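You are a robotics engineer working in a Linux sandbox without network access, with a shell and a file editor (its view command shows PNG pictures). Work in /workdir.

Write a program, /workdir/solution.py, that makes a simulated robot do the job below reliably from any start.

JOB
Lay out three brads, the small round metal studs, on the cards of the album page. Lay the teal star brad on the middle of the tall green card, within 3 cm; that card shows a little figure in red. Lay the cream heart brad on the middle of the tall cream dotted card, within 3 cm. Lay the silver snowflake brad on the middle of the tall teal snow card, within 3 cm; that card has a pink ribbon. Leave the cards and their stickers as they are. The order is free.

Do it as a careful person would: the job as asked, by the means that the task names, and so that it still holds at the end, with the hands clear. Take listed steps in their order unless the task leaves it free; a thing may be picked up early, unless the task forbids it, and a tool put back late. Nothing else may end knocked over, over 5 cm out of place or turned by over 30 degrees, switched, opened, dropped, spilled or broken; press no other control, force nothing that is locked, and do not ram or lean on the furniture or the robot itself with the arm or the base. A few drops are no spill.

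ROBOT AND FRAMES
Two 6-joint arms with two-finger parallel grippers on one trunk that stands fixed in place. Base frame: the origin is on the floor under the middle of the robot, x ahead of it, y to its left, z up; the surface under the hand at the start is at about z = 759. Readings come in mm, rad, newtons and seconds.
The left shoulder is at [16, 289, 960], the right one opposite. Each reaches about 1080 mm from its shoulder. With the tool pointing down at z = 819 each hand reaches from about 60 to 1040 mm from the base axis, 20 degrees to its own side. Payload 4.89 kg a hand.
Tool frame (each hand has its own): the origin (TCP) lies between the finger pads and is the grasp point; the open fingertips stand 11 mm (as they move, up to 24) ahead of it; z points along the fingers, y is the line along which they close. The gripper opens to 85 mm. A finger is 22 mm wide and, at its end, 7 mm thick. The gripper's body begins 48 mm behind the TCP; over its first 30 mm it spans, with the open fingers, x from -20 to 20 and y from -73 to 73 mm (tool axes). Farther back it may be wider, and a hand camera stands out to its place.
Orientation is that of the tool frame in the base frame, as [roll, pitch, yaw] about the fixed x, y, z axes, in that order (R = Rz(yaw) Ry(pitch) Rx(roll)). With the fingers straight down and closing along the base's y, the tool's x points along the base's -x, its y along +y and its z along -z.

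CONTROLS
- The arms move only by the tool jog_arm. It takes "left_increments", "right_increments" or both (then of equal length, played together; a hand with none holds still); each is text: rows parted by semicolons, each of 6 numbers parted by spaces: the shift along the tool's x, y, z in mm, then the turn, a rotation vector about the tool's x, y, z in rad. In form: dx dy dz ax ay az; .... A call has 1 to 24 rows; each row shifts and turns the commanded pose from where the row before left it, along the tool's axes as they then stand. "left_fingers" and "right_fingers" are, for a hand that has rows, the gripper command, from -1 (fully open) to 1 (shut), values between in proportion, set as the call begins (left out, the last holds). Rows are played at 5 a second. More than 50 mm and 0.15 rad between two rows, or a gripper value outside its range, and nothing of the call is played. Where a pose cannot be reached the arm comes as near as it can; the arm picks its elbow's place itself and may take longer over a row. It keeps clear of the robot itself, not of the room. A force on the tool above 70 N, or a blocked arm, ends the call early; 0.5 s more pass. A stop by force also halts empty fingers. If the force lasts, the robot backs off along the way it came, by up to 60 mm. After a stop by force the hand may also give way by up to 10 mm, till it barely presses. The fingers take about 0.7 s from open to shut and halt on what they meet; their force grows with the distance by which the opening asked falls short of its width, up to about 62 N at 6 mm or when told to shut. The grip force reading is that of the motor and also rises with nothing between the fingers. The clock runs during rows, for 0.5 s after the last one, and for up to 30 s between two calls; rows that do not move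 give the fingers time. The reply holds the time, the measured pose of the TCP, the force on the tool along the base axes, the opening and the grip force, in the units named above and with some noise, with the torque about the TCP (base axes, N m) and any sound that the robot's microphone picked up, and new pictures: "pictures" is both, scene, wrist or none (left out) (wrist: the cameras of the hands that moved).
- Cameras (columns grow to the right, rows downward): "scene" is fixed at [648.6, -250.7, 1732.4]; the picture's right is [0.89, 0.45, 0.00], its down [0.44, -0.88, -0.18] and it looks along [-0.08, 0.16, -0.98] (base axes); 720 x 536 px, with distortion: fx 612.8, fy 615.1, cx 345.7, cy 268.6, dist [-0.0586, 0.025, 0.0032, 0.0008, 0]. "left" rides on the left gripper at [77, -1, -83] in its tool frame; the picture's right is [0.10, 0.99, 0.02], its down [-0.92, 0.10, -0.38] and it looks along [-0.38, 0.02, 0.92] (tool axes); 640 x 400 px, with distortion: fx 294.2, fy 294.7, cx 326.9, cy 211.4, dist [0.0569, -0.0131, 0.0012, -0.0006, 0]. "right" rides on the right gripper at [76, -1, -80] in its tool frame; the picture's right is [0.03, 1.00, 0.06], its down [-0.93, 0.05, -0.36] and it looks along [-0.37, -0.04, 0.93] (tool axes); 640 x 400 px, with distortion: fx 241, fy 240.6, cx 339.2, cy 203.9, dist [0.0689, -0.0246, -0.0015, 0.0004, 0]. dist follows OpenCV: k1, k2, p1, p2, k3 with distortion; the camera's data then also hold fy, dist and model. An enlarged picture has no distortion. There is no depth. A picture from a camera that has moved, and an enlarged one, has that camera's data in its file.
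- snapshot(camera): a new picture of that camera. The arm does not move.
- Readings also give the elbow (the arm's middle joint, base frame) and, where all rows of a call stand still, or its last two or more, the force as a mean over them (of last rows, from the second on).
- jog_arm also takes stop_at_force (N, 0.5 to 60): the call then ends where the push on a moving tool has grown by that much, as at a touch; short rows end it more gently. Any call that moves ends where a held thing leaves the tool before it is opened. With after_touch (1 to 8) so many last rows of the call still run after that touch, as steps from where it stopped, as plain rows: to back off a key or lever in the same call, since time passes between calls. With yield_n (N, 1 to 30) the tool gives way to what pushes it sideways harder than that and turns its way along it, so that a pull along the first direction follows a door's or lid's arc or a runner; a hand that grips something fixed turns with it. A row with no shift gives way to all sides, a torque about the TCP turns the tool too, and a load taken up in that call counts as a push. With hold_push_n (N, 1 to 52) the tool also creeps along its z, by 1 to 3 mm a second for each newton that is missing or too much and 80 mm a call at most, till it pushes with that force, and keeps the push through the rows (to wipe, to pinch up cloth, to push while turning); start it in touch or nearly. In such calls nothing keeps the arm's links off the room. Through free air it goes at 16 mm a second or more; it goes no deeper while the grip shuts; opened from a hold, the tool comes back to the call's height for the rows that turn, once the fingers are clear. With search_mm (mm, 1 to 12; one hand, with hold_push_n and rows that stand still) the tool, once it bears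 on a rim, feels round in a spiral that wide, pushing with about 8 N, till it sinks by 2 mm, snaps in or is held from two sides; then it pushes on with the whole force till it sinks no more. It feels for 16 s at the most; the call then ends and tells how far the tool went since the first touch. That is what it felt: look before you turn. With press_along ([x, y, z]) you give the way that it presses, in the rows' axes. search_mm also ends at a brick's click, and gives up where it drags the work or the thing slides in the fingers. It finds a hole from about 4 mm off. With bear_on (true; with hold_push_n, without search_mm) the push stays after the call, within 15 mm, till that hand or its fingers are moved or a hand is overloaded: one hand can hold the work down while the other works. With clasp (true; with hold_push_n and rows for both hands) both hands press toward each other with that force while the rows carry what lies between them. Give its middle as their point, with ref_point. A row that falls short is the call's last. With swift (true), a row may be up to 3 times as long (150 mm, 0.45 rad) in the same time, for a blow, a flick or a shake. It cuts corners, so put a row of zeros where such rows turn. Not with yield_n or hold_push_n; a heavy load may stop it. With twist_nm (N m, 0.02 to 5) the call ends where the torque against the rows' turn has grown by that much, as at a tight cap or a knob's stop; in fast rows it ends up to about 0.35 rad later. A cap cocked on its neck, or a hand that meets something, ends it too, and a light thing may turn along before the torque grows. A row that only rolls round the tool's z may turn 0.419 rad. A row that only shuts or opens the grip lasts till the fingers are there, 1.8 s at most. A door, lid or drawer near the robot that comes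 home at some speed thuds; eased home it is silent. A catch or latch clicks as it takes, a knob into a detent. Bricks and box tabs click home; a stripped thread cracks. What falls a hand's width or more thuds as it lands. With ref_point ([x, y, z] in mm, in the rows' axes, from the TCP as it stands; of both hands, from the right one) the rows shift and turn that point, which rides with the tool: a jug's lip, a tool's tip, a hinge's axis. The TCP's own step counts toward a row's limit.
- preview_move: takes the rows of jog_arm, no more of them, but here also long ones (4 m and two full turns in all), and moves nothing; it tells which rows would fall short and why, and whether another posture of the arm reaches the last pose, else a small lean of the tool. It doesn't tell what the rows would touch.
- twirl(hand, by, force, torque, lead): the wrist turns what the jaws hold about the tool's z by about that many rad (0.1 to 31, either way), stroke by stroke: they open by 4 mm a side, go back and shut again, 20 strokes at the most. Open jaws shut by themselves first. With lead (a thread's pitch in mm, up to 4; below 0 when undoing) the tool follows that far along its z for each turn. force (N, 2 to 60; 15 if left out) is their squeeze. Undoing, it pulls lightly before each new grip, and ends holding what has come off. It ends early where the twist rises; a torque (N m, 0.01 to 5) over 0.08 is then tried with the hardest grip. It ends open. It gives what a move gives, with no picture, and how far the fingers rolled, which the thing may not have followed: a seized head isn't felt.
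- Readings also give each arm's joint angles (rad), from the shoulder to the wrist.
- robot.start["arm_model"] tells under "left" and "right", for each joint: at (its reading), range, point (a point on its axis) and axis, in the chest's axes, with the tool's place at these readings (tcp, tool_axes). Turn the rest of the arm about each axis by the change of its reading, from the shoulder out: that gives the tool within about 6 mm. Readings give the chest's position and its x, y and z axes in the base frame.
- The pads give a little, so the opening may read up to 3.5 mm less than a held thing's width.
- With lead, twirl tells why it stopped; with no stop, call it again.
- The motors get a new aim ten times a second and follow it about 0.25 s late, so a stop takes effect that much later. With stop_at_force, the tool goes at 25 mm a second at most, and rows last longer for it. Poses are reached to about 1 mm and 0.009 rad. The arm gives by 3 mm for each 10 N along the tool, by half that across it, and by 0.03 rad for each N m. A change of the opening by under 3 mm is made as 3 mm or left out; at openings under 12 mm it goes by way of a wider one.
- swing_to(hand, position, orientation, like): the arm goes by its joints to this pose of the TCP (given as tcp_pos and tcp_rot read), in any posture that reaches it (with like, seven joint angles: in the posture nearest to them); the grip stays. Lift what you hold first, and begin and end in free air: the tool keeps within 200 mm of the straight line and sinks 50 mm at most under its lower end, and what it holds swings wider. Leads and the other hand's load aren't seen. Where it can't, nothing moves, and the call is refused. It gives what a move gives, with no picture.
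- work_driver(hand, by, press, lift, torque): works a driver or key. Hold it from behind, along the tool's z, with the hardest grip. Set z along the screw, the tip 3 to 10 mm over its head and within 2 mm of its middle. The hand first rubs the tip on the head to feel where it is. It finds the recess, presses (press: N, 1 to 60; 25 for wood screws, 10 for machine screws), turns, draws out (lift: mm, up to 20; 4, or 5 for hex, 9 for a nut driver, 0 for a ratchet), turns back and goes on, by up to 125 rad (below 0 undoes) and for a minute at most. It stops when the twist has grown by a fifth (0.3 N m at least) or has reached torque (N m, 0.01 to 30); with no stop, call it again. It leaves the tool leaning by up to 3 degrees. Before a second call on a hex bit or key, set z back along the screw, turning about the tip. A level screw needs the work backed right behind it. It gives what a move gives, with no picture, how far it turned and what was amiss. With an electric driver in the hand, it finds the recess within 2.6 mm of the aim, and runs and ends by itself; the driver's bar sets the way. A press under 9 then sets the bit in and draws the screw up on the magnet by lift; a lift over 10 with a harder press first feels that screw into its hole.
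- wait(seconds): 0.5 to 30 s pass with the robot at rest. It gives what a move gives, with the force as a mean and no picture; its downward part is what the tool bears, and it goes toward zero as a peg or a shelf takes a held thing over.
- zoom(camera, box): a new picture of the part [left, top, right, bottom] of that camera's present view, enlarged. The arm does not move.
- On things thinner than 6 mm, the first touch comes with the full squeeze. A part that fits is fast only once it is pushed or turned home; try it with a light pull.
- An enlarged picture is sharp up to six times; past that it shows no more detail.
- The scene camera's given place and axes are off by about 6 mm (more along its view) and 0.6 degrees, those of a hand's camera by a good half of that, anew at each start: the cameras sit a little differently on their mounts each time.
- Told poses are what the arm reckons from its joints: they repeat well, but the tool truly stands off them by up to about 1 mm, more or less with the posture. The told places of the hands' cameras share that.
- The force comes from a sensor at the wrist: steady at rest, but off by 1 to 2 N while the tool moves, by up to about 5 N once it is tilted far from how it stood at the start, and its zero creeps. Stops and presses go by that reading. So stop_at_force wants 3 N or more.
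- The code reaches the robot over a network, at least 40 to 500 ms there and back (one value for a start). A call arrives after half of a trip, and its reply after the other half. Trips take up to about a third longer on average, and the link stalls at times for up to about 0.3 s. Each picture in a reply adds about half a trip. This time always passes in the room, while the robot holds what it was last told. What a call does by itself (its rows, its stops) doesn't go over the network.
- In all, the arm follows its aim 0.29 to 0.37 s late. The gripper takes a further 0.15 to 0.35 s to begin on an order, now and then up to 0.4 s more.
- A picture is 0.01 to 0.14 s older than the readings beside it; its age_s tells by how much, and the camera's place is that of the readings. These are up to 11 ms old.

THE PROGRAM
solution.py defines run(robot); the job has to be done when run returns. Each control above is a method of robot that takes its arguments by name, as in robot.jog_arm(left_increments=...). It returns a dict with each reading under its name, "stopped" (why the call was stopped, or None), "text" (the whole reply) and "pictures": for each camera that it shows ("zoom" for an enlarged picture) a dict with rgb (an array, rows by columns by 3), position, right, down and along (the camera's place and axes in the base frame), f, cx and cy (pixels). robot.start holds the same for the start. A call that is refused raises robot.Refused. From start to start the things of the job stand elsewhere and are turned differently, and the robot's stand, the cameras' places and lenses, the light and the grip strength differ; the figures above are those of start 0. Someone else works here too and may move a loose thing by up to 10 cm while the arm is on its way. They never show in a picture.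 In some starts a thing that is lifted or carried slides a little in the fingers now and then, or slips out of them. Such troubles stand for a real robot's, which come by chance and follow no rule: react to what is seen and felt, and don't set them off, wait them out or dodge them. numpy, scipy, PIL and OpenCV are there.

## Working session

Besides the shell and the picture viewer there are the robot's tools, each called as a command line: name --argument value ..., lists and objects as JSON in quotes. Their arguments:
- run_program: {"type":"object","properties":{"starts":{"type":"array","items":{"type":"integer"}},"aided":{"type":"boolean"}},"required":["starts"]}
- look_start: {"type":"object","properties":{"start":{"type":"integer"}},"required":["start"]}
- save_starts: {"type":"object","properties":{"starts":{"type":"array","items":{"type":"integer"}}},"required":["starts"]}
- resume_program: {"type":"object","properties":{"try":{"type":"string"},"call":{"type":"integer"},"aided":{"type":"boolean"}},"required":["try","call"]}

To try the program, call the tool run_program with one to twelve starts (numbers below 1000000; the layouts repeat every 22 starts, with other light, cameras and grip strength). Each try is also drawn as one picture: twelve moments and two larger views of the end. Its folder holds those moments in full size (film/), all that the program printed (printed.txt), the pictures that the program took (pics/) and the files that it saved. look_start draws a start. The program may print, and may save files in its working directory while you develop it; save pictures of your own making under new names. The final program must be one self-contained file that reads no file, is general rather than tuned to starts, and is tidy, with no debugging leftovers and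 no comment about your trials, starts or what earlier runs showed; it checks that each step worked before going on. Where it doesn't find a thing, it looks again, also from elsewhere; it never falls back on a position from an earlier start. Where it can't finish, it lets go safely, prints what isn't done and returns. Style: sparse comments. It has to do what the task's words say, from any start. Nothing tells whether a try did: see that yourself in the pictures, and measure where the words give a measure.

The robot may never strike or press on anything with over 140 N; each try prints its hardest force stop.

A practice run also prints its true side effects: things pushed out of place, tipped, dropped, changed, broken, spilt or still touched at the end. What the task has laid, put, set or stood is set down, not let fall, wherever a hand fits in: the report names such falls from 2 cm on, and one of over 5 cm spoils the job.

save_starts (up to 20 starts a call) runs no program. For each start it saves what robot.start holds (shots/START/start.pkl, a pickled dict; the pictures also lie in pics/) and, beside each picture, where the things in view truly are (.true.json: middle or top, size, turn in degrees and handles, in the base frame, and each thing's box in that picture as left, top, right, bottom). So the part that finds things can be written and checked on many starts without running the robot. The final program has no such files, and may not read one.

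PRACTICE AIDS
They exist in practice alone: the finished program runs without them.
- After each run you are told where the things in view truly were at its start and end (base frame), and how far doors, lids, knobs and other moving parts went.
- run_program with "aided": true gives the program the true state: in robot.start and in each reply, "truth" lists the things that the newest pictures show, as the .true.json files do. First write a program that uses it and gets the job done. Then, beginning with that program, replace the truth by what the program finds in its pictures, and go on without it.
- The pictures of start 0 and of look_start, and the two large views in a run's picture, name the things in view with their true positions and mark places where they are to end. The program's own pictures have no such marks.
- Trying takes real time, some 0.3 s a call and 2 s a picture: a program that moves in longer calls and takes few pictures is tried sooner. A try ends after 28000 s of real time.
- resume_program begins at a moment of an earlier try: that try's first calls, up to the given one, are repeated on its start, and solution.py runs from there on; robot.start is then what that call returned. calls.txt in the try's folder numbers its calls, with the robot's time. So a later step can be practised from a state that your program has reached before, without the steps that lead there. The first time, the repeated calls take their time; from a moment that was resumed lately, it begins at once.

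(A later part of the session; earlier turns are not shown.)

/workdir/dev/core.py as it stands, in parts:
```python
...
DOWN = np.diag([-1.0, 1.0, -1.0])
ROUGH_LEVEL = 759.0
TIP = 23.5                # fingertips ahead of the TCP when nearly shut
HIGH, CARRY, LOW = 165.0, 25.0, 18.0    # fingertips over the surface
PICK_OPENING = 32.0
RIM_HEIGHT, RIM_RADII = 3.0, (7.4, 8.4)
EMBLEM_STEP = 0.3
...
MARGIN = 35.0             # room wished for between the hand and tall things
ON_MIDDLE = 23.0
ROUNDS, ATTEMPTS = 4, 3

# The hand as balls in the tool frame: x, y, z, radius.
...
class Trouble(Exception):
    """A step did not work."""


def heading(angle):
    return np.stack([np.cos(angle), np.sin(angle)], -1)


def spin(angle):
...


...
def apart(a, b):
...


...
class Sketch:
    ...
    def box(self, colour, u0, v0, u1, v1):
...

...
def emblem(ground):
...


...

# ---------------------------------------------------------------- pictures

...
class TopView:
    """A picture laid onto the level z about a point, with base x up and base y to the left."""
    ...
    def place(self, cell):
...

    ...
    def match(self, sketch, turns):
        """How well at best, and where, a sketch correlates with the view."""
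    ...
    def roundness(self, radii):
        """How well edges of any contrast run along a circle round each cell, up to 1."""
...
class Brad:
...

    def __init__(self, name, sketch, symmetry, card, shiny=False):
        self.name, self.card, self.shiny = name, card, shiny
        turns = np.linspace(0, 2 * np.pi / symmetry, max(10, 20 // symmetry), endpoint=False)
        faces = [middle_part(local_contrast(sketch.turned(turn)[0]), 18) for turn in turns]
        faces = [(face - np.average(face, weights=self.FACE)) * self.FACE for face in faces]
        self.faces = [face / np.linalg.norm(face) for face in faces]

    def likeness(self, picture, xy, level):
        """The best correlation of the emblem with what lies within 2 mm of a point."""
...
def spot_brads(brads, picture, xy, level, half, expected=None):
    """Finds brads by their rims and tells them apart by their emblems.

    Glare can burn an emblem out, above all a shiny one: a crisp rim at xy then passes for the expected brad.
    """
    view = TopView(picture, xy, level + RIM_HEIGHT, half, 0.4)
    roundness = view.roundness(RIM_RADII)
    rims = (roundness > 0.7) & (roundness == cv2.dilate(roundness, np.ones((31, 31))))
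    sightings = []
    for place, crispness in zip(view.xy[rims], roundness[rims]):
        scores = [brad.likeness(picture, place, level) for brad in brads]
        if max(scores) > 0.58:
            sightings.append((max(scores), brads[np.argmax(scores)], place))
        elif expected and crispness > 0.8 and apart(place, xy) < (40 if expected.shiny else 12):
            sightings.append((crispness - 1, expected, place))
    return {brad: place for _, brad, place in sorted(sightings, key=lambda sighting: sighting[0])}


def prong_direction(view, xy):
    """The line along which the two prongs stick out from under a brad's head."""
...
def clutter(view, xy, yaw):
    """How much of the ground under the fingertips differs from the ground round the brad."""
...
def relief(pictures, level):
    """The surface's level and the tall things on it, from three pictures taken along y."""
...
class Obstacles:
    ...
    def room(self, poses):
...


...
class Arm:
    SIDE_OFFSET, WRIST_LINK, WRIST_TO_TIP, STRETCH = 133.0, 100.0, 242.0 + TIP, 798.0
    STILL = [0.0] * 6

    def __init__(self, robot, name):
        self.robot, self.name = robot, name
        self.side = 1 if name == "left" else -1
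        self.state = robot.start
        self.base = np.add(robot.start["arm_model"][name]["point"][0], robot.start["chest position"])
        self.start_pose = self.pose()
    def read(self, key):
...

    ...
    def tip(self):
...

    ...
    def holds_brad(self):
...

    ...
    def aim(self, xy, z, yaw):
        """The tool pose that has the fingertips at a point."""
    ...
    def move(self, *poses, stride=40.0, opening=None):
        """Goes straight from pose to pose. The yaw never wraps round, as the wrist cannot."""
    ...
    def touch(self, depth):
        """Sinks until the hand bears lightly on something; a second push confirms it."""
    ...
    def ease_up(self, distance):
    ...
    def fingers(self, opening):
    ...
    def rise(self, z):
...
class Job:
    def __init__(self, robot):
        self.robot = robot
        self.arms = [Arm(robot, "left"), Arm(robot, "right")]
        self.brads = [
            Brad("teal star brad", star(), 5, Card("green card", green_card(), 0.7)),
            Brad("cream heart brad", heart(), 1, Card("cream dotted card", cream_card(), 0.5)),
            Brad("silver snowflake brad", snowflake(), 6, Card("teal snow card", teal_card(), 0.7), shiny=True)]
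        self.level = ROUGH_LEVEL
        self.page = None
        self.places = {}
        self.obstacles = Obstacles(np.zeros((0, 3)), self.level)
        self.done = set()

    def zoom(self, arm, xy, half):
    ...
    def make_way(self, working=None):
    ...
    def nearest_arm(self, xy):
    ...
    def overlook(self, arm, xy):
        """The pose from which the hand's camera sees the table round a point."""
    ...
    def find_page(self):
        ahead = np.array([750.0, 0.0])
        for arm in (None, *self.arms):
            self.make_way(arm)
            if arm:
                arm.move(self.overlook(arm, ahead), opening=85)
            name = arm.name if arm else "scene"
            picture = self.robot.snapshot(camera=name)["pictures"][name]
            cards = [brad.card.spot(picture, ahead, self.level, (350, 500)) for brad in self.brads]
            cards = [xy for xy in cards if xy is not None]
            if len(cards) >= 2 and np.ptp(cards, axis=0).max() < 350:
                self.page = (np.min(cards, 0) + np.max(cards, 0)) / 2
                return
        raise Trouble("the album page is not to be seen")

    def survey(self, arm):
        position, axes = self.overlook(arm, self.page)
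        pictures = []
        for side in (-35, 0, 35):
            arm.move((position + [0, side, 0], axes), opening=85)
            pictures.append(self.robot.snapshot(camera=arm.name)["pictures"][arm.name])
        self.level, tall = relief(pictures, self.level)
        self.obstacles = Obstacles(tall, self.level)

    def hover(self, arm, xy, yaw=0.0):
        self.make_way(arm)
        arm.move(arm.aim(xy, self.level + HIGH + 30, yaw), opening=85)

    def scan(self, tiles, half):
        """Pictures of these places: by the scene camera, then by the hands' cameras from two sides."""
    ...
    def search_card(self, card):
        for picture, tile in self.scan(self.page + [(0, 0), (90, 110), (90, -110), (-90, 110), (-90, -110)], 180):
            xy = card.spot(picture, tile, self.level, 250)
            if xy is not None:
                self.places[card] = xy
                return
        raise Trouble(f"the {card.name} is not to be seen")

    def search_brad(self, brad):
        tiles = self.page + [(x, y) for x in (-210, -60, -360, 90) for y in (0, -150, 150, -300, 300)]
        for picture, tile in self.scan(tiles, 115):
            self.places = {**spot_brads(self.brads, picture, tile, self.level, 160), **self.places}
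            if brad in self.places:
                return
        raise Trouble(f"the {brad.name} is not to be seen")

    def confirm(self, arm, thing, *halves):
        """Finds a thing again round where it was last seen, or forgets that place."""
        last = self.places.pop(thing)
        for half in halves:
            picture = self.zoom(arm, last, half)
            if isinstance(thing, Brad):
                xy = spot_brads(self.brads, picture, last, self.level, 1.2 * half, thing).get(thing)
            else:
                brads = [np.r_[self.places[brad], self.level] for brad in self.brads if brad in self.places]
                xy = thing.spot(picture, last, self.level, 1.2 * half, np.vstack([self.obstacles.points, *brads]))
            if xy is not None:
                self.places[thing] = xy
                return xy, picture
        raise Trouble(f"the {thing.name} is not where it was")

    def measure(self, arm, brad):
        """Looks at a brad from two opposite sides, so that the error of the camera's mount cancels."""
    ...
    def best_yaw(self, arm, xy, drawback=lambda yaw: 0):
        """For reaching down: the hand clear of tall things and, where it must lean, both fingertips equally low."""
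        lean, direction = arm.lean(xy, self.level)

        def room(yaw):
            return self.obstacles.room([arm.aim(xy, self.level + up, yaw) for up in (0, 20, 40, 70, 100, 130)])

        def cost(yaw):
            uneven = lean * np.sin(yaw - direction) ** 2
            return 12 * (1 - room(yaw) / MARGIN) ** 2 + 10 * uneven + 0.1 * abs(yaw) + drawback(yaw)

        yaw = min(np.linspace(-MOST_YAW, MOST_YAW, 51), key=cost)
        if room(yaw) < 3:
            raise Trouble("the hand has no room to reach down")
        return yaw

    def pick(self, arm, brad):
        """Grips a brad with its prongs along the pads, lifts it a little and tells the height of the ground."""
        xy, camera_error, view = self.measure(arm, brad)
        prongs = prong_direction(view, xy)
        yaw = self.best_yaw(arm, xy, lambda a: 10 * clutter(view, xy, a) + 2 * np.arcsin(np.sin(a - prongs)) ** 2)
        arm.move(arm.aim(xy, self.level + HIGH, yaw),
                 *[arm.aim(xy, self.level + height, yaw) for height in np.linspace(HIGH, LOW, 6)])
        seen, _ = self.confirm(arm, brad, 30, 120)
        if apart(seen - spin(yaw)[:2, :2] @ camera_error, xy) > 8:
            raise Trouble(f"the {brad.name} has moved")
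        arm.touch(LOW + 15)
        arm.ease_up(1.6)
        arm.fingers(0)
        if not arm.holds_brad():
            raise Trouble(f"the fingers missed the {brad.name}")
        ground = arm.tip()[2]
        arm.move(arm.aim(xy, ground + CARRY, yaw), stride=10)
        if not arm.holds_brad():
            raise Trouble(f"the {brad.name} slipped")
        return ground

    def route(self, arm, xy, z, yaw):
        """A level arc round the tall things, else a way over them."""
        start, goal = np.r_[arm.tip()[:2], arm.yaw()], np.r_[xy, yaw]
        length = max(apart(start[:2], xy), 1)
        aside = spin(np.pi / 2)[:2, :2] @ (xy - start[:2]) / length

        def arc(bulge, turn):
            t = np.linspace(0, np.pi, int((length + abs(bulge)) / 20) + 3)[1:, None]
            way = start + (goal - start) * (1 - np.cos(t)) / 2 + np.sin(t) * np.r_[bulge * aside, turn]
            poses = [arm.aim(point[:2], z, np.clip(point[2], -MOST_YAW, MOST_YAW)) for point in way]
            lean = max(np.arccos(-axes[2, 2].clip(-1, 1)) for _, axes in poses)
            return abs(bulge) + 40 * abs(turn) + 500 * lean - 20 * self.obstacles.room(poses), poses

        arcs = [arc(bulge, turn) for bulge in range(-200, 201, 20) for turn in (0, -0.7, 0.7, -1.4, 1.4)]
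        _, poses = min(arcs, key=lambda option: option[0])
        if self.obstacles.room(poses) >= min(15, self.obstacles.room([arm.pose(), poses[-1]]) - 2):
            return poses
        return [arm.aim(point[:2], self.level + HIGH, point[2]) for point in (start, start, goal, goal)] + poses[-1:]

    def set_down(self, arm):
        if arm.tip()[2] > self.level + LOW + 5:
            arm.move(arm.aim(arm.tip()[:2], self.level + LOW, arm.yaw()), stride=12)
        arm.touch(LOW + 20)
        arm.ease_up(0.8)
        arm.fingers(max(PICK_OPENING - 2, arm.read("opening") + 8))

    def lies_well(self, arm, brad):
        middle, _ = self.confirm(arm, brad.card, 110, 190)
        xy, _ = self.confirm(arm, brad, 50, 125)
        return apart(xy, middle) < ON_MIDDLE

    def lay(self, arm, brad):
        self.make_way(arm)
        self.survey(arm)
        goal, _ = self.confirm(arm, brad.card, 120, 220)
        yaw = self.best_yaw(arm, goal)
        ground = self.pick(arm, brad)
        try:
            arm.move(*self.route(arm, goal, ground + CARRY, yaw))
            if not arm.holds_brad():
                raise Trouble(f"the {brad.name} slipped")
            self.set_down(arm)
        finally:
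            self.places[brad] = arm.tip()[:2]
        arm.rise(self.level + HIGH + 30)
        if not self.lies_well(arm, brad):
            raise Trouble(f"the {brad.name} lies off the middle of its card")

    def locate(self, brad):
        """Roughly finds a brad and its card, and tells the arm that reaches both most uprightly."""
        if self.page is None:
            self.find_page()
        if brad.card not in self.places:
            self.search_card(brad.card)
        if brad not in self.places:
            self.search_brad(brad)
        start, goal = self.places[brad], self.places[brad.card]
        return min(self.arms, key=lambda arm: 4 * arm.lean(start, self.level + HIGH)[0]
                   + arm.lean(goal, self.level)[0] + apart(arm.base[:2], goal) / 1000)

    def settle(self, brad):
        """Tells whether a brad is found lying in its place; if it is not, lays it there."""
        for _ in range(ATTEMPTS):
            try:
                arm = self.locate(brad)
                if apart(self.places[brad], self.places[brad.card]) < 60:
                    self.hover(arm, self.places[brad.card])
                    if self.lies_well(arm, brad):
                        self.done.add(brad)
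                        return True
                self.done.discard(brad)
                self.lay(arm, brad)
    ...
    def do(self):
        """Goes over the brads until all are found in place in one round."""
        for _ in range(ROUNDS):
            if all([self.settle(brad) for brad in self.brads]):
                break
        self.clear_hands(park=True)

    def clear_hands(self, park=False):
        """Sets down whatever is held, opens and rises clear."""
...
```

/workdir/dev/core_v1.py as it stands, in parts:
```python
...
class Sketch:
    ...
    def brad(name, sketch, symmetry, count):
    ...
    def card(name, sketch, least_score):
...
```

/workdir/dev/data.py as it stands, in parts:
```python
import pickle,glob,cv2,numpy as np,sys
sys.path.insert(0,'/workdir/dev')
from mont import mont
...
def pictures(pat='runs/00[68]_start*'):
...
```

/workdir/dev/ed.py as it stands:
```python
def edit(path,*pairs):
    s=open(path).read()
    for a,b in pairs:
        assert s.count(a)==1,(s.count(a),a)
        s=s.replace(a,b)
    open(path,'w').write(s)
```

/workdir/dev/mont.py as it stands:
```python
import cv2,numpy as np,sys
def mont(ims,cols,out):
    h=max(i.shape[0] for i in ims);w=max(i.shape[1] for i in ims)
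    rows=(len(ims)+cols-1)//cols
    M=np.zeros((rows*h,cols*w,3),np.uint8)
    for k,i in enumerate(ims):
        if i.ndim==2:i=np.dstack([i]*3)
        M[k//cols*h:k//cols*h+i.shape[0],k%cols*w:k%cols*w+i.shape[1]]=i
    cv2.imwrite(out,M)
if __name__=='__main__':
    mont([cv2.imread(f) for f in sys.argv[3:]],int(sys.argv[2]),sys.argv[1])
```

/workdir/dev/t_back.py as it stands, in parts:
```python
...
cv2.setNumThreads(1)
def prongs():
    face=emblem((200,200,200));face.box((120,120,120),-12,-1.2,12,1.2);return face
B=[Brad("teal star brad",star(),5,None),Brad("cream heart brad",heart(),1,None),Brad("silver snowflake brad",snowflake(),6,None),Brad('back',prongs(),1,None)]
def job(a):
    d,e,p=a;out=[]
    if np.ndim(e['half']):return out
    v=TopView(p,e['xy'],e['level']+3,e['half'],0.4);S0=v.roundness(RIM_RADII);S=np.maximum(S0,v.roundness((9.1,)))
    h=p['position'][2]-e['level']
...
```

View /tmp/a.png

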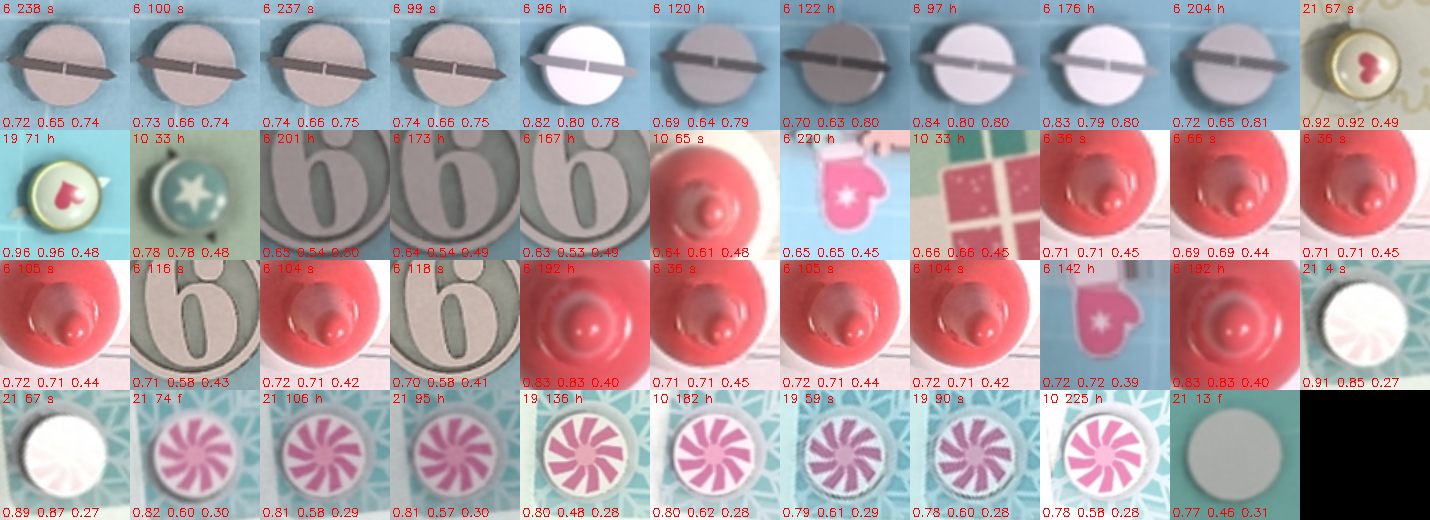

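```bash
cd /workdir/dev && cp core.py core_v2.py && cat > /tmp/e.py <<'E'
import sys;sys.path.insert(0,'/workdir/dev')
from ed import edit
P='/workdir/dev/core.py'
def between(a,b,P=P): 
    s=open(P).read();i=s.index(a);return s[i:s.index(b,i)] if b else s[i:]
edit(P,
('HIGH, CARRY, LOW = 165.0, 25.0, 18.0    # fingertips over the surface\n','''HIGH, LOW = 175.0, 18.0   # fingertips over the surface: above the bottles, and above the flat things
LEVEL_DOUBT = 22.0        # of a level that was only seen, not felt
'''),
('ON_MIDDLE = 23.0\nROUNDS, ATTEMPTS = 4, 3\n','ON_MIDDLE = 25.0\nROUNDS, PATIENCE = 4, 10\n'),
('''    """A step did not work."""
''','''    """A step did not work; the cost tells how much that speaks against trying again."""

    def __init__(self, message, cost=1):
        super().__init__(message)
        self.cost = cost
'''),
('# ---------------------------------------------------------------- pictures','''def prongs():
    back = emblem((200, 200, 200))
    back.box((120, 120, 120), -12, -1.2, 12, 1.2)
    return back


# ---------------------------------------------------------------- pictures'''),
('''    def __init__(self, name, sketch, symmetry, card, shiny=False):
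        self.name, self.card, self.shiny = name, card, shiny
        turns = np.linspace(0, 2 * np.pi / symmetry, max(10, 20 // symmetry), endpoint=False)
''','''    def __init__(self, name, sketch, symmetry, card=None, shiny=False, least_rim=0.7):
        self.name, self.card, self.shiny, self.least_rim = name, card, shiny, least_rim
        turns = np.linspace(0, 2 * np.pi / symmetry, max(10, 32 // symmetry), endpoint=False)
'''),
('(roundness > 0.7) & (','(roundness > min(brad.least_rim for brad in brads))\n    rims &= ('),
('''        scores = [brad.likeness(picture, place, level) for brad in brads]
        if max(scores) > 0.58:''','''        scores = [brad.likeness(picture, place, level) if crispness > brad.least_rim else 0 for brad in brads]
        if max(scores) > 0.63:'''),
('rims = (roundness > min(brad.least_rim for brad in brads))\n    rims &= (roundness == cv2.dilate(roundness, np.ones((31, 31))))','rims = roundness > min(brad.least_rim for brad in brads)\n    rims &= roundness == cv2.dilate(roundness, np.ones((31, 31)))'),
('242.0 + TIP, 798.0','242.0 + TIP, 806.0'),
('        self.level = ROUGH_LEVEL\n','        self.face_down = Brad("face-down brad", prongs(), 2, least_rim=0.57)\n        self.level, self.doubt = ROUGH_LEVEL, LEVEL_DOUBT\n'),
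('        self.done = set()\n','        self.patience = dict.fromkeys(self.brads, PATIENCE)\n        self.done = set()\n'),
('''        position, axes = self.overlook(arm, self.page)
''','''        self.make_way(arm)
        position, axes = self.overlook(arm, self.page)
'''),
('''        self.level, tall = relief(pictures, self.level)
''','''        level, tall = relief(pictures, self.level)
        if self.doubt:
            self.level = level
'''),
('self.level + HIGH + 30, yaw), opening=85)','self.level + HIGH + 20, yaw), opening=85)'),
(between('    def search_brad','    def confirm'),'''    def sight(self, picture, xy, half, expected=None):
        """Notes the places of the brads in a picture, unless they are known."""
        seen = spot_brads([*self.brads, self.face_down], picture, xy, self.level, half, expected)
        self.places = {**seen, **self.places}
        return seen.get(expected)

    def search_brad(self, brad):
        tiles = self.page + [(x, y) for x in (-210, -60, -360, 90) for y in (0, -150, 150, -300, 300)]
        for picture, tile in self.scan(tiles, 115):
            self.sight(picture, tile, 160)
            if brad in self.places or self.face_down in self.places:
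                return
        raise Trouble(f"the {brad.name} is not to be seen", cost=5)

'''),
('raise Trouble(f"the {card.name} is not to be seen")','raise Trouble(f"the {card.name} is not to be seen", cost=5)'),
('raise Trouble("the album page is not to be seen")','raise Trouble("the album page is not to be seen", cost=5)'),
('xy = spot_brads(self.brads, picture, last, self.level, 1.2 * half, thing).get(thing)','xy = self.sight(picture, last, 1.2 * half, thing)'),
('''            uneven = lean * np.sin(yaw - direction) ** 2
            return 12 * (1 - room(yaw) / MARGIN) ** 2 + 10 * uneven + ''','''            uneven = PICK_OPENING * lean * np.sin(yaw - direction)
            return 12 * (1 - room(yaw) / MARGIN) ** 2 + uneven ** 2 + '''),
('raise Trouble("the hand has no room to reach down")','raise Trouble("the hand has no room to reach down", cost=3)'),
(between('    def pick(','    def route'),'''    def feel_ground(self, arm):
        arm.touch(arm.tip()[2] - self.level + self.doubt + 25)
        self.level, self.doubt = arm.tip()[2], 0.0

    def grip(self, arm, brad):
        arm.fingers(0)
        if not arm.holds_brad():
            raise Trouble(f"the fingers missed the {brad.name}", cost=2)

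    def pick(self, arm, brad):
        """Grips a brad by its rim, with its prongs along the pads."""
        xy, camera_error, view = self.measure(arm, brad)
        line = prong_direction(view, xy)
        yaw = self.best_yaw(arm, xy, lambda a: 10 * clutter(view, xy, a) + 2 * np.arcsin(np.sin(a - line)) ** 2)
        lean, direction = arm.lean(xy, self.level)
        target = xy + min(60 * lean, 6) * heading(direction)    # leaning pads are lowest on the near side
        heights = np.linspace(HIGH, LOW + self.doubt, 6)
        arm.move(*[arm.aim(target, self.level + height, yaw) for height in heights])
        self.feel_ground(arm)
        arm.ease_up(1.6)
        seen, _ = self.confirm(arm, brad, 30, 120)
        if apart(seen - spin(yaw)[:2, :2] @ camera_error, xy) > 8:
            raise Trouble(f"the {brad.name} has moved")
        self.grip(arm, brad)

'''),
(between('    def set_down','    def lies_well'),'''    def set_down(self, arm):
        if arm.tip()[2] > self.level + LOW + 5:
            arm.move(arm.aim(arm.tip()[:2], self.level + LOW, arm.yaw()), stride=12)
        arm.touch(LOW + 25)
        arm.ease_up(0.8)
        arm.fingers(max(PICK_OPENING - 2, arm.read("opening") + 8))

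    def bring(self, arm, brad, xy, yaw):
        """Picks a brad up and sets it down elsewhere. It travels low, as a fall bends its prongs."""
        self.pick(arm, brad)
        try:
            arm.move(arm.aim(arm.tip()[:2], self.level + LOW, arm.yaw()), stride=8)
            if arm.holds_brad():
                arm.move(*self.route(arm, xy, self.level + LOW, yaw), stride=16)
            if not arm.holds_brad():
                raise Trouble(f"the {brad.name} slipped")
            self.set_down(arm)
        finally:
            self.places[brad] = arm.tip()[:2]

    def turn_over(self, brad):
        """Takes a face-down brad to the bare table, tips it past upright there and lets it topple."""
        arm = self.nearest_arm(self.places[self.face_down])
        self.survey(arm)
        xy, yaw = self.page - [330, 0], arm.side * np.pi / 2

        def tilted(tilt, height, along=0.0):
            axes = Rotation.from_euler("x", -arm.side * tilt).as_matrix() @ spin(yaw) @ DOWN
            return np.r_[xy + [0, arm.side * along], self.level + height] - axes @ PAD_CORNER, axes

        if self.obstacles.room([tilted(-0.7, 0), tilted(1.0, 22), tilted(1.0, 22, 120)]) < 15:
            raise Trouble("there is no room to turn a brad over", cost=5)
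        self.bring(arm, self.face_down, xy, yaw)
        arm.move(tilted(0, 12), tilted(-0.7, 12))
        arm.touch(25)
        arm.ease_up(1.2)
        self.grip(arm, brad)
        self.places[brad] = self.places.pop(self.face_down) + [0, 40 * arm.side]
        arm.move(tilted(-0.7, 22), tilted(1.0, 22), stride=8)
        arm.move(tilted(1.0, 22, 120), stride=21, opening=PICK_OPENING + 10)
        arm.move(tilted(1.0, 70, 120), tilted(0, HIGH, 60))

'''),
('PICK_OPENING = 32.0\n','PAD_CORNER = np.array([11.0, 0.0, TIP])\nPICK_OPENING = 32.0\n'),
(between('    def lay(','    def do('),'''    def lay(self, arm, brad):
        self.survey(arm)
        goal, _ = self.confirm(arm, brad.card, 120, 220)
        self.bring(arm, brad, goal, self.best_yaw(arm, goal))
        arm.rise(self.level + HIGH + 20)
        if not self.lies_well(arm, brad):
            raise Trouble(f"the {brad.name} lies off the middle of its card", cost=2)

    def prepare(self, brad):
        """Finds a brad and its card, has the brad face up and tells the arm that reaches both most uprightly."""
        if self.page is None:
            self.find_page()
        if brad.card not in self.places:
            self.search_card(brad.card)
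        if brad not in self.places and self.face_down not in self.places:
            self.search_brad(brad)
        if brad not in self.places:
            self.turn_over(brad)
        start, goal = self.places[brad], self.places[brad.card]
        return min(self.arms, key=lambda arm: 4 * arm.lean(start, self.level + HIGH)[0]
                   + arm.lean(goal, self.level)[0] + apart(arm.base[:2], goal) / 1000)

    def settle(self, brad):
        """Sees that a brad lies in its place, and tells whether that took any work."""
        worked = False
        self.done.discard(brad)
        while brad not in self.done and self.patience[brad] > 0:
            try:
                arm = self.prepare(brad)
                near = apart(self.places[brad], self.places[brad.card]) < 60
                if near:
                    self.hover(arm, self.places[brad.card])
                if not (near and self.lies_well(arm, brad)):
                    worked = True
                    self.lay(arm, brad)
                self.done.add(brad)
            except (Trouble, self.robot.Refused) as trouble:
                print(f"{brad.name}: {trouble}")
                worked = True
                self.patience[brad] -= getattr(trouble, "cost", 2)
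                self.clear_hands()
        return worked

'''),
('if all([self.settle(brad) for brad in self.brads]):','if not any([self.settle(brad) for brad in self.brads]):'),
)
E
python /tmp/e.py && cat > x2.py <<'E'


def run(robot):
    j=Job(robot)
    def T(tag,b):
        r=robot.snapshot(camera='scene');t=_R['truth'][b.name]
        print(tag,b.name.split()[1],t['centre'],t['tilt'],[v['now'] for k,v in _R['truth'].items() if k.startswith(b.name+' ')])
    for b in (j.brads[1],j.brads[0]):
        j.prepare(b)
        for k in range(3):
            try:
                up=_R['truth'][b.name]['tilt']<90
                fd=j.face_down
                if up:
                    j.face_down=b
                    try: j.turn_over(b)
                    finally: j.face_down=fd
                else:
                    arm=j.nearest_arm(j.places[b]);j.make_way(arm)
                    try: j.measure(arm,b);print('taken for face up')
                    except Trouble as t: print(t, j.face_down in j.places)
                    j.prepare(b)
            except Trouble as t: print('TROUBLE',t);j.clear_hands()
            j.make_way();T('after',b)
        j.page=j.page+[0,130]
E
cat core.py x2.py tail.py > ../solution.py
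```

```text
(no output)
```

run_program --starts '[4]' --aided true

```text
start 4: the program crashed; ended at 134 s after 62 calls; force stops 0; side effects: none; picture: runs/012_start4/film.png
truly, at the start (base frame, mm): teal star brad middle [601.0, -85.0, 775.0], turned -74.0 degrees; green mouse card middle [759.0, 155.0, 772.0], turned -86.0 degrees; cream heart brad middle [623.0, -128.0, 775.0], turned -15.0 degrees; cream dotted card middle [914.0, 173.0, 772.0], turned -86.0 degrees; silver snowflake brad middle [633.0, 6.0, 775.0], turned -98.0 degrees; teal snow card middle [936.0, -34.0, 772.0], turned -86.0 degrees; white paint cap middle [656.0, -293.0, 852.0], turned -118.0 degrees; green paint bottle middle [656.0, -293.0, 812.0], turned -118.0 degrees; dark grey cap middle [840.0, -198.0, 854.0], turned -86.0 degrees; circle punch lever middle [703.0, -380.0, 830.0], turned to -15.0 degrees (shut -15.0, open 1.0); small frosted pot middle [742.0, 317.0, 785.0], turned -86.0 degrees; zigzag border cutout middle [757.0, -171.0, 772.0], turned -86.0 degrees; circle punch ram middle [703.0, -381.0, 807.0], slid to -13.6 (shut -14.0, open 2.0); inner red case latch middle [587.0, 460.0, 795.0], turned to -0.0 degrees (shut 0.0, open 80.0); frosted snowflake middle [718.0, -129.0, 772.0], turned -86.0 degrees; tiny holly cutout middle [746.0, 373.0, 770.0], turned -86.0 degrees
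truly, at the end (base frame, mm): teal star brad middle [601.0, -85.0, 775.0], turned -74.0 degrees; green mouse card middle [759.0, 155.0, 772.0], turned -86.0 degrees; cream heart brad middle [514.0, 113.0, 772.0], turned 27.0 degrees; cream dotted card middle [914.0, 173.0, 772.0], turned -86.0 degrees; silver snowflake brad middle [633.0, 6.0, 775.0], turned -98.0 degrees; teal snow card middle [936.0, -34.0, 772.0], turned -86.0 degrees; white paint cap middle [656.0, -293.0, 852.0], turned -118.0 degrees; cream heart brad short prong middle [509.0, 110.0, 775.0], turned to 90.0 degrees (shut 0.0, open 90.0); inner red case latch middle [587.0, 460.0, 795.0], turned to -0.0 degrees (shut 0.0, open 80.0); cream heart brad long prong middle [519.0, 115.0, 775.0], turned to 90.0 degrees (shut 0.0, open 90.0); green paint bottle middle [656.0, -293.0, 812.0], turned -118.0 degrees; masking tape roll middle [647.0, 256.0, 782.0], turned -86.0 degrees; circle punch lever middle [703.0, -380.0, 830.0], turned to -15.0 degrees (shut -15.0, open 1.0)
truly, parts that move: circle punch lever turns from -15 (shut) to 1 (open) degrees: -15 at the start, -15 to -15 on the way, -15 at the end; circle punch ram slides from -14 (shut) to 2 (open) mm: -13.6 at the start, -13.6 to -13.6 on the way, -13.6 at the end; inner red case latch turns from 0 (shut) to 80 (open) degrees: -0 at the start, -0 to -0 on the way, -0 at the end; cream heart brad short prong turns from 0 (shut) to 90 (open) degrees: 90 at the start, 90 to 90 on the way, 90 at the end; cream heart brad long prong turns from 0 (shut) to 90 (open) degrees: 90 at the start, 90 to 90 on the way, 90 at the end; teal star brad long prong turns from 0 (shut) to 90 (open) degrees: 90 at the start, 90 to 90 on the way, 90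 at the end; silver snowflake brad short prong turns from 0 (shut) to 90 (open) degrees: 90 at the start, 90 to 90 on the way, 90 at the end; silver snowflake brad long prong turns from 0 (shut) to 90 (open) degrees: 90 at the start, 90 to 90 on the way, 90 at the end
after heart [517.0, 38.0, 772.0] 180 [90.0, 90.0]
the cream heart brad is not where it was True
TROUBLE the face-down brad has moved
after heart [514.0, 113.0, 772.0] 180 [90.0, 90.0]
Traceback (most recent call last):
  File "solution.py", line 894, in run
    try: _run(_Proxy(robot))
         ~~~~^^^^^^^^^^^^^^^
  File "solution.py", line 822, in run
    arm=j.nearest_arm(j.places[b]);j.make_way(arm)
                      ~~~~~~~~^^^
KeyError: <<run_path>.Brad object at 0x7f4f4716cb90>
```

```bash
cd /workdir/dev && cat > x2.py <<'E'


def run(robot):
    j=Job(robot)
    def T(tag,b):
        r=robot.snapshot(camera='scene');t=_R['truth'][b.name]
        print(tag,b.name.split()[1],t['centre'],t['tilt'],[v['now'] for k,v in _R['truth'].items() if k.startswith(b.name+' ')])
    for b,arm in zip(j.brads,(0,1,1)):
        j.prepare(b);j.nearest_arm=lambda xy:j.arms[arm]
        for k in range(7):
            up=_R['truth'][b.name]['tilt']<90
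            if up and k>=4:break
            try:
                fd=j.face_down
                if up:
                    j.prepare(b);j.face_down=b
                    try: j.turn_over(b)
                    finally: j.face_down=fd
                else:
                    if b in j.places:
                        try: j.measure(j.arms[arm],b);print('taken for face up')
                        except Trouble as t: assert j.face_down in j.places or print('back not seen') is None
                    j.prepare(b)
            except Trouble as t: print('TROUBLE',t);j.clear_hands()
            j.make_way();T('after',b)
E
cat core.py x2.py tail.py > ../solution.py; awk '/route/,0' ../runs/012_start4/log.txt | head -28 | cut -c1-130
```

```text
  route n 12 room 35 top 18 mid [566.  -5. 813.]
   TRUTH cream heart brad [535.0, 65.0, 792.0] -84.0 0
25 57.7 right 21 [534.2, 66.4, 812.8] [-3.14, -0.003, 1.572] [0.5, -0.1, -0.2] 15.9 40.1 
   TRUTH cream heart brad [535.0, 65.0, 773.0] -84.0 0
26 60.9 right 21 [534.2, 66.7, 794.0] [-3.14, -0.003, 1.574] [0.6, -0.3, 1.3] 15.9 40.6 stopped in row 12 (right hand): the force 
27 62.4 right 12 [534.2, 66.7, 794.0] [-3.14, -0.003, 1.572] [0.6, 0.4, 1.3] 15.9 40.2 stopped in row 3 (right hand): the force on
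28 63.5 right 1 [534.2, 66.6, 794.8] [-3.14, -0.003, 1.572] [0.2, 0.0, 0.3] 15.9 40.0 
29 66.0 right 4 [534.3, 66.6, 794.9] [-3.14, -0.003, 1.572] [0.5, 0.0, 0.1] 30.4 0.0 
30 68.6 right 8 [533.9, 73.8, 807.7] [3.138, 0.705, 1.567] [-1.1, -0.7, -1.4] 30.4 0.1 
31 71.3 right 12 [533.9, 73.7, 794.7] [3.14, 0.703, 1.569] [-0.8, -0.7, 0.0] 30.4 0.6 stopped in row 9 (right hand): the force on 
32 72.7 right 5 [533.9, 73.7, 794.7] [3.14, 0.703, 1.569] [-0.4, -0.5, -0.3] 30.4 0.4 stopped in row 3 (right hand): the force on 
33 74.0 right 1 [533.9, 73.5, 795.6] [3.138, 0.704, 1.567] [-0.5, -0.2, -0.9] 30.4 0.0 
34 76.3 right 4 [533.9, 73.6, 795.6] [3.138, 0.704, 1.567] [-0.6, -0.2, -0.9] 15.6 39.4 
   TRUTH cream heart brad [534.0, 65.0, 792.0] 49.0 98
35 80.9 right 18 [533.5, 41.4, 796.9] [-3.129, -1.002, 1.56] [4.5, 1.1, 1.8] 15.6 40.1 
   TRUTH cream heart brad [517.0, 38.0, 772.0] 28.0 180
36 83.3 right 7 [534.5, -77.7, 797.0] [3.135, -1.0, 1.574] [4.1, 1.3, 1.5] 42.0 0.0 
37 86.5 right 11 [533.6, -4.5, 969.0] [3.141, 0.002, 1.576] [0.2, 0.3, -0.7] 42.0 0.1 
38 90.3 right 14 [319.6, -319.5, 1049.6] [3.14, -0.002, 3.14] [0.6, 0.2, -0.6] 42.0 0.1 
40 94.7 left 14 [534.4, 26.3, 969.1] [-3.136, 0.0, 1.569] [0.0, 0.5, -0.1] 32.5 0.0 
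  brads 41 left cream heart brad | brad 0.71 [516.7  35.5] 
  brads 42 left cream heart brad | snowflake 0.79 [634.3   1.9] err [ 1.3 -4.1] | brad 0.81 [516.3  35.5] 
43 99.8 left 14 [643.2, 33.0, 1132.1] [3.14, 0.208, -3.138] [-0.4, 0.4, -0.3] 84.8 0.1 
45 101.9 left 2 [643.9, 67.0, 1131.3] [-3.138, 0.197, -3.138] [-0.3, -0.3, -0.2] 84.8 0.0 
47 103.9 left 2 [643.9, 101.8, 1131.2] [3.138, 0.203, 3.135] [-0.2, -0.4, -0.2] 84.8 0.1 
  relief 775.8 5483 127.08013907658211
49 108.4 left 14 [516.6, 35.1, 970.0] [-3.14, 0.003, 1.574] [0.5, 0.4, 0.3] 32.0 0.1 
  brads 50 left face-down brad | brad 0.69 [517.1  35.1] 
```

run_program --starts '[21]' --aided true

```text
start 21: the program ran to its end; ended at 893 s after 593 calls; force stops 0; side effects: none; picture: runs/013_start21/film.png
truly, at the start (base frame, mm): teal star brad middle [661.0, -186.0, 773.0], turned -91.0 degrees; green mouse card middle [728.0, 143.0, 771.0], turned -84.0 degrees; cream heart brad middle [560.0, 47.0, 773.0], turned 22.0 degrees; cream dotted card middle [883.0, 168.0, 771.0], turned -84.0 degrees; silver snowflake brad middle [596.0, -200.0, 773.0], turned -136.0 degrees; teal snow card middle [913.0, -38.0, 771.0], turned -84.0 degrees; white paint cap middle [653.0, -310.0, 850.0], turned -72.0 degrees; green paint bottle middle [653.0, -310.0, 811.0], turned -72.0 degrees; circle punch lever middle [703.0, -443.0, 828.0], turned to -15.0 degrees (shut -15.0, open 1.0); dark grey cap middle [825.0, -206.0, 852.0], turned -84.0 degrees; masking tape roll middle [612.0, 240.0, 780.0], turned -84.0 degrees; eraser middle [755.0, -328.0, 774.0], turned 11.0 degrees; small frosted pot middle [705.0, 304.0, 783.0], turned -84.0 degrees; circle punch ram middle [704.0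, -444.0, 806.0], slid to -13.6 (shut -14.0, open 2.0); tiny holly cutout middle [648.0, 354.0, 769.0], turned -36.0 degrees; yellow circle punch middle [702.0, -442.0, 795.0], turned 37.0 degrees
truly, at the end (base frame, mm): teal star brad middle [541.0, -46.0, 771.0], turned -36.0 degrees; green mouse card middle [728.0, 143.0, 771.0], turned -84.0 degrees; cream heart brad middle [464.0, 63.0, 771.0], turned -15.0 degrees; cream dotted card middle [883.0, 168.0, 771.0], turned -84.0 degrees; silver snowflake brad middle [485.0, -8.0, 771.0], turned -51.0 degrees; teal snow card middle [913.0, -38.0, 771.0], turned -84.0 degrees; inner red case latch middle [557.0, 451.0, 792.0], turned to -0.0 degrees (shut 0.0, open 80.0); white paint cap middle [653.0, -310.0, 850.0], turned -72.0 degrees; masking tape roll middle [612.0, 240.0, 780.0], turned -84.0 degrees; cream heart brad long prong middle [470.0, 62.0, 769.0], turned to 91.9 degrees (shut 0.0, open 90.0); green paint bottle middle [653.0, -310.0, 811.0], turned -72.0 degrees; tiny holly cutout middle [648.0, 354.0, 769.0], turned -36.0 degrees; silver snowflake brad long prong middle [489.0, -12.0, 773.0], turned to 93.8 degrees (shut 0.0, open 90.0); white foam dot middle [605.0, 110.0, 771.0], turned -84.0 degrees; silver snowflake brad short prong middle [482.0, -3.0, 774.0], turned to 90.0 degrees (shut 0.0, open 90.0); teal star brad long prong middle [546.0, -50.0, 769.0], turned to 95.0 degrees (shut 0.0, open 90.0)
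truly, parts that move: circle punch lever turns from -15 (shut) to 1 (open) degrees: -15 at the start, -15 to -15 on the way, -15 at the end; circle punch ram slides from -14 (shut) to 2 (open) mm: -13.6 at the start, -13.6 to -13.6 on the way, -13.6 at the end; inner red case latch turns from 0 (shut) to 80 (open) degrees: -0 at the start, -0 to -0 on the way, -0 at the end; silver snowflake brad short prong turns from 0 (shut) to 90 (open) degrees: 90 at the start, 90 to 90 on the way, 90 at the end; teal star brad short prong turns from 0 (shut) to 90 (open) degrees: 90 at the start, 90 to 92.4 on the way, 92.4 at the end; teal star brad long prong turns from 0 (shut) to 90 (open) degrees: 90 at the start, 90 to 95 on the way, 95 at the end; silver snowflake brad long prong turns from 0 (shut) to 90 (open) degrees: 90 at the start, 90 to 93.8 on the way, 93.8 at the end; cream heart brad short prong turns from 0 (shut) to 90 (open) degrees: 90 at the start, 88.4 to 90 on the way, 88.5 at the end
TROUBLE stopped in row 19 (left hand): the held thing left the tool; the commanded pose is now the measured one
after star [548.0, -30.0, 771.0] 0 [90.0, 90.0]
TROUBLE the fingers missed the teal star brad
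left hand: stopped in row 3 (left hand): the held thing left the tool; the commanded pose is now the measured one
after star [547.0, -33.0, 771.0] 0 [90.6, 92.9]
TROUBLE the fingers missed the teal star brad
left hand: stopped in row 3 (left hand): the held thing left the tool; the commanded pose is now the measured one
after star [546.0, -36.0, 771.0] 0 [92.4, 92.9]
TROUBLE the fingers missed the teal star brad
after star [541.0, -46.0, 771.0] 0 [92.4, 95.0]
TROUBLE stopped in row 7 (right hand): the held thing left the tool; the commanded pose is now the measured one
after heart [541.0, 48.0, 772.0] 6 [90.0, 90.0]
TROUBLE stopped in row 9 (right hand): the held thing left the tool; the commanded pose is now the measured one
after heart [528.0, 67.0, 771.0] 180 [90.0, 90.0]
TROUBLE the fingers missed the face-down brad
right hand: stopped in row 3 (right hand): the held thing left the tool; the commanded pose is now the measured one
after heart [529.0, 68.0, 771.0] 180 [88.4, 91.9]
TROUBLE the face-down brad is not where it was
after heart [529.0, 68.0, 771.0] 180 [88.4, 91.9]
after heart [473.0, 61.0, 771.0] 2 [88.4, 91.9]
after snowflake [485.0, -8.0, 771.0] 180 [90.0, 93.8]
back not seen
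TROUBLE the face-down brad is not where it was
after snowflake [485.0, -8.0, 771.0] 180 [90.0, 93.8]
TROUBLE the face-down brad is not where it was
after snowflake [485.0, -8.0, 771.0] 180 [90.0, 93.8]
TROUBLE the face-down brad is not where it was
after snowflake [485.0, -8.0, 771.0] 180 [90.0, 93.8]
TROUBLE the face-down brad is not where it was
after snowflake [485.0, -8.0, 771.0] 180 [90.0, 93.8]
TROUBLE the face-down brad is not where it was
after snowflake [485.0, -8.0, 771.0] 180 [90.0, 93.8]
TROUBLE the face-down brad is not where it was
after snowflake [485.0, -8.0, 771.0] 180 [90.0, 93.8]
```

```bash
cd /workdir && cat > dev/lg.py <<'E'
import sys,re
L=open(f'/workdir/runs/{sys.argv[1]}/log.txt').read().split('\n');a,b=int(sys.argv[2]),int(sys.argv[3]);n=0
for l in L:
    m=re.match(r'(\d+) [\d.]+ (\w+) (\d+) (.*)',l)
    if m:
        n=int(m[1])
        if m[3]=='2':continue
        l=f'{n} {m[2][0]} {m[3]} '+re.sub(r'stopped in row (\d+) \(.*?\): the (\w+).*',r'STOP\1 \2',m[4]).replace(', ',' ')
    if a<=n<=b and not l.startswith('  relief'):print(l[:130])
E
python dev/lg.py 013_start21 15 62; echo ...; grep -E "prong|yaw|left the tool|TRUTH" runs/013_start21/log.txt | sed -n 14,50p | cut -c1-110
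```

```text
15 l 24 [647.3 -201.7 968.1] [3.14 -0.002 -1.695] [-0.3 0.0 -0.2] 31.9 0.1 
  brads 17 left teal star brad | star 0.89 [ 660.6 -183.8] err [-0.4  2.2]
  prong [ 660.8 -185.8] 90 ERR [-0.2  0.2] 1
  yaw 1.50 room 35 lean 0.00
18 l 7 [660.6 -186.2 833.2] [3.14 -0.002 -1.646] [-0.1 0.2 -0.1] 31.7 0.1 
19 l 24 [660.7 -186.2 793.8] [3.14 -0.002 -1.646] [-0.3 0.3 0.9] 31.9 0.1 STOP23 force
20 l 23 [660.7 -186.2 793.8] [3.14 0.0 -1.646] [-0.5 0.0 0.8] 31.9 0.5 STOP3 force
21 l 1 [660.5 -186.3 795.3] [3.14 -0.002 -1.646] [-0.1 0.2 -0.1] 31.9 0.2 
  brads 22 left teal star brad | star 0.86 [ 660.8 -185.8] err [-0.2  0.2]
23 l 4 [660.5 -186.3 795.4] [3.14 -0.002 -1.646] [0.0 0.3 -0.2] 17.6 38.9 
   TRUTH teal star brad [660.0, -186.0, 789.0] -91.0 0
24 l 4 [660.5 -186.4 811.4] [3.14 -0.002 -1.646] [-0.2 -0.2 -0.9] 17.6 38.5 
  route n 16 room 35 top 18 mid [552. -45. 812.]
   TRUTH teal star brad [548.0, -30.0, 771.0] -81.0 0
25 l 24 [521.7 -3.3 812.2] [-3.14 0.0 -1.592] [0.1 0.2 -0.4] 0.0 31.1 STOP19 held
26 l 6 [521.5 -3.2 968.9] [3.141 0.0 -1.592] [0.1 0.5 -0.3] 0.0 31.2 
27 l 13 [320.2 319.2 1048.6] [3.141 -0.002 3.14] [0.2 -0.2 -0.2] 0.0 31.2 
29 l 12 [589.0 16.8 1130.4] [3.14 0.197 -3.136] [0.6 1.6 0.5] 85.1 0.2 
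35 l 14 [522.7 -3.4 969.2] [3.141 -0.004 1.573] [0.1 0.1 -0.3] 31.7 0.1 
  brads 36 left teal star brad | star 0.79 [548.1 -31.3] err [ 0.1 -1.3]
  brads 38 left teal star brad | star 0.82 [548.5 -31.7] err [ 0.5 -1.7]
39 l 24 [548.5 -31.3 968.2] [-3.138 -0.007 -1.695] [-0.3 0.3 -0.4] 31.7 0.1 
  brads 41 left teal star brad | star 0.93 [548.9 -29.7] err [0.9 0.3]
  prong [548.7 -30.7] 99 ERR [ 0.7 -0.7] 0
  yaw -0.44 room 35 lean 0.00
42 l 22 [548.2 -31.0 811.3] [3.14 -0.002 2.703] [0.0 -0.1 -0.1] 31.7 0.0 
43 l 21 [548.2 -31.2 793.5] [3.14 -0.002 2.703] [0.2 0.4 0.4] 31.7 0.3 STOP12 force
44 l 12 [548.1 -31.2 793.5] [3.14 -0.002 2.703] [0.1 0.3 0.4] 31.7 0.2 STOP3 force
45 l 1 [548.1 -31.3 794.7] [3.14 0.0 2.703] [-0.1 0.0 -0.3] 31.7 0.0 
  brads 46 left teal star brad | star 0.81 [547.9 -29.9] err [-0.1  0.1]
   TRUTH teal star brad [547.0, -34.0, 771.0] -79.0 1
47 l 4 [548.6 -31.4 797.2] [-3.141 0.001 2.703] [-0.2 0.2 4.9] 0.0 28.5 
48 l 6 [548.2 -31.2 873.8] [3.14 0.0 2.703] [-0.2 -0.2 -0.6] 0.0 31.2 STOP3 held
49 l 6 [548.1 -31.4 968.2] [3.14 -0.001 2.704] [-0.1 -0.1 -0.5] 0.0 31.9 
50 l 12 [320.4 320.3 1047.6] [-3.138 -0.002 3.141] [0.0 0.0 -0.5] 0.0 31.4 
52 l 12 [588.7 16.0 1130.2] [3.14 0.203 3.138] [0.4 1.1 0.5] 85.1 0.1 
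58 l 14 [547.3 -29.4 968.3] [-3.139 -0.002 1.567] [0.1 0.4 -0.4] 31.9 0.0 
  brads 59 left teal star brad | star 0.81 [547.1 -34.3] err [ 0.1 -1.3]
60 l 24 [547.8 -29.8 968.6] [-3.138 -0.003 -1.695] [-0.1 0.3 -0.1] 31.9 0.0 
  brads 62 left teal star brad | star 0.94 [547.5 -32.7] err [0.5 0.3]
  prong [547.3 -33.5] 102 ERR [ 0.3 -0.5] 1
  yaw -0.44 room 35 lean 0.00
...
  prong [545.9 -36.1] 105 ERR [-0.1 -0.1] 0
  yaw -0.44 room 35 lean 0.00
   TRUTH teal star brad [542.0, -46.0, 771.0] -36.0 9
   TRUTH teal star brad [541.0, -46.0, 771.0] -36.0 0
  prong [560.4  46.4] 21 ERR [ 0.4 -0.6] -1
  yaw 0.26 room 35 lean 0.00
   TRUTH cream heart brad [560.0, 46.0, 789.0] 22.0 1
   TRUTH cream heart brad [541.0, 48.0, 772.0] 6.0 6
113 206.9 right 17 [526.9, 47.8, 811.8] [-3.137, 0.005, 2.63] [1.0, -0.2, -1.5] 0.0 29.7 stopped in row 7 (rig
  prong [540.7  48. ] 6 ERR [-0.3  0. ] 0
  yaw -0.09 room 35 lean 0.00
   TRUTH cream heart brad [541.0, 48.0, 790.0] 6.0 6
   TRUTH cream heart brad [528.0, 67.0, 771.0] -66.0 180
135 248.2 right 15 [503.0, 49.6, 811.5] [3.14, 0.004, 2.14] [0.7, -0.2, -1.4] 0.0 31.0 stopped in row 9 (right
  prong [527.9  66.7] 114 ERR [-0.1 -0.3] 0
  yaw -0.53 room 35 lean 0.00
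159 291.0 right 6 [527.3, 67.1, 873.9] [3.14, 0.0, 2.611] [1.0, -0.6, -1.3] 0.0 31.9 stopped in row 3 (right h
  prong [528.5  67.5] 150 ERR [-0.5 -0.5] -1
  yaw -0.09 room 35 lean 0.00
  prong [528.4  67.4] 150 ERR [-0.6 -0.6] -1
  yaw -0.09 room 35 lean 0.00
   TRUTH cream heart brad [528.0, 68.0, 787.0] -29.0 180
   TRUTH cream heart brad [479.0, 51.0, 787.0] -114.0 180
   TRUTH cream heart brad [480.0, 52.0, 771.0] -113.0 180
   TRUTH cream heart brad [478.0, 50.0, 790.0] 163.0 83
   TRUTH cream heart brad [473.0, 61.0, 771.0] -11.0 2
  prong [ 595.8 -199.8] 48 ERR [-0.2  0.2] 4
  yaw 0.44 room 35 lean 0.00
   TRUTH silver snowflake brad [596.0, -200.0, 790.0] -136.0 0
   TRUTH silver snowflake brad [478.0, 52.0, 790.0] 109.0 0
   TRUTH silver snowflake brad [479.0, 52.0, 776.0] 109.0 0
   TRUTH cream heart brad [468.0, 62.0, 771.0] -10.0 2
   TRUTH silver snowflake brad [483.0, 53.0, 771.0] 92.0 0
   TRUTH cream heart brad [464.0, 63.0, 771.0] -15.0 2
   TRUTH silver snowflake brad [479.0, 53.0, 771.0] 92.0 1
   TRUTH silver snowflake brad [478.0, 49.0, 797.0] -163.0 97
   TRUTH silver snowflake brad [485.0, -8.0, 771.0] -51.0 180
```

```bash
cd /workdir/dev && cat > t_back.py <<'E'
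from data import *
from core import *
B=Brad('back',prongs(),2)
ims=[];seen={}
for d,e,p in pictures('runs/01[2-9]_start*'):
    if e['name']!='brad':continue
    for k,t in e['truth'].items():
        if k.endswith('brad') and t.get('tilt',0)>90 and apart(t['centre'][:2],e['xy'])<e['half']*.6:
            h=p['position'][2]-e['level'];kind='s' if p['cam']=='scene' else 'l' if h<170 else 'h'
            key=(d,k,kind,tuple(np.round(p['position'],-2)),e['half']);seen[key]=seen.get(key,0)+1
            if seen[key]>1:continue
            v=TopView(p,t['centre'][:2],e['level']+3,40,0.4);S=np.maximum(v.roundness(RIM_RADII),0)*(apart(v.xy,t['centre'][:2])<(25 if kind=='s' else 8))
            xy=v.place(np.unravel_index(S.argmax(),S.shape))
            im=cv2.resize(np.uint8(np.clip(TopView(p,xy,e['level']+3,17,0.25).rgb,0,255))[...,::-1],(150,150));cv2.putText(im,f"{p['n']} {kind} {e['half']:.0f}",(2,12),0,0.4,(0,0,255));cv2.putText(im,f"{S.max():.2f} {B.likeness(p,xy,e['level']):.2f}",(2,146),0,0.4,(0,0,255));ims.append(im)
mont(ims,10,'/tmp/a.png')
E
python t_back.py
```

```text
(no output)
```

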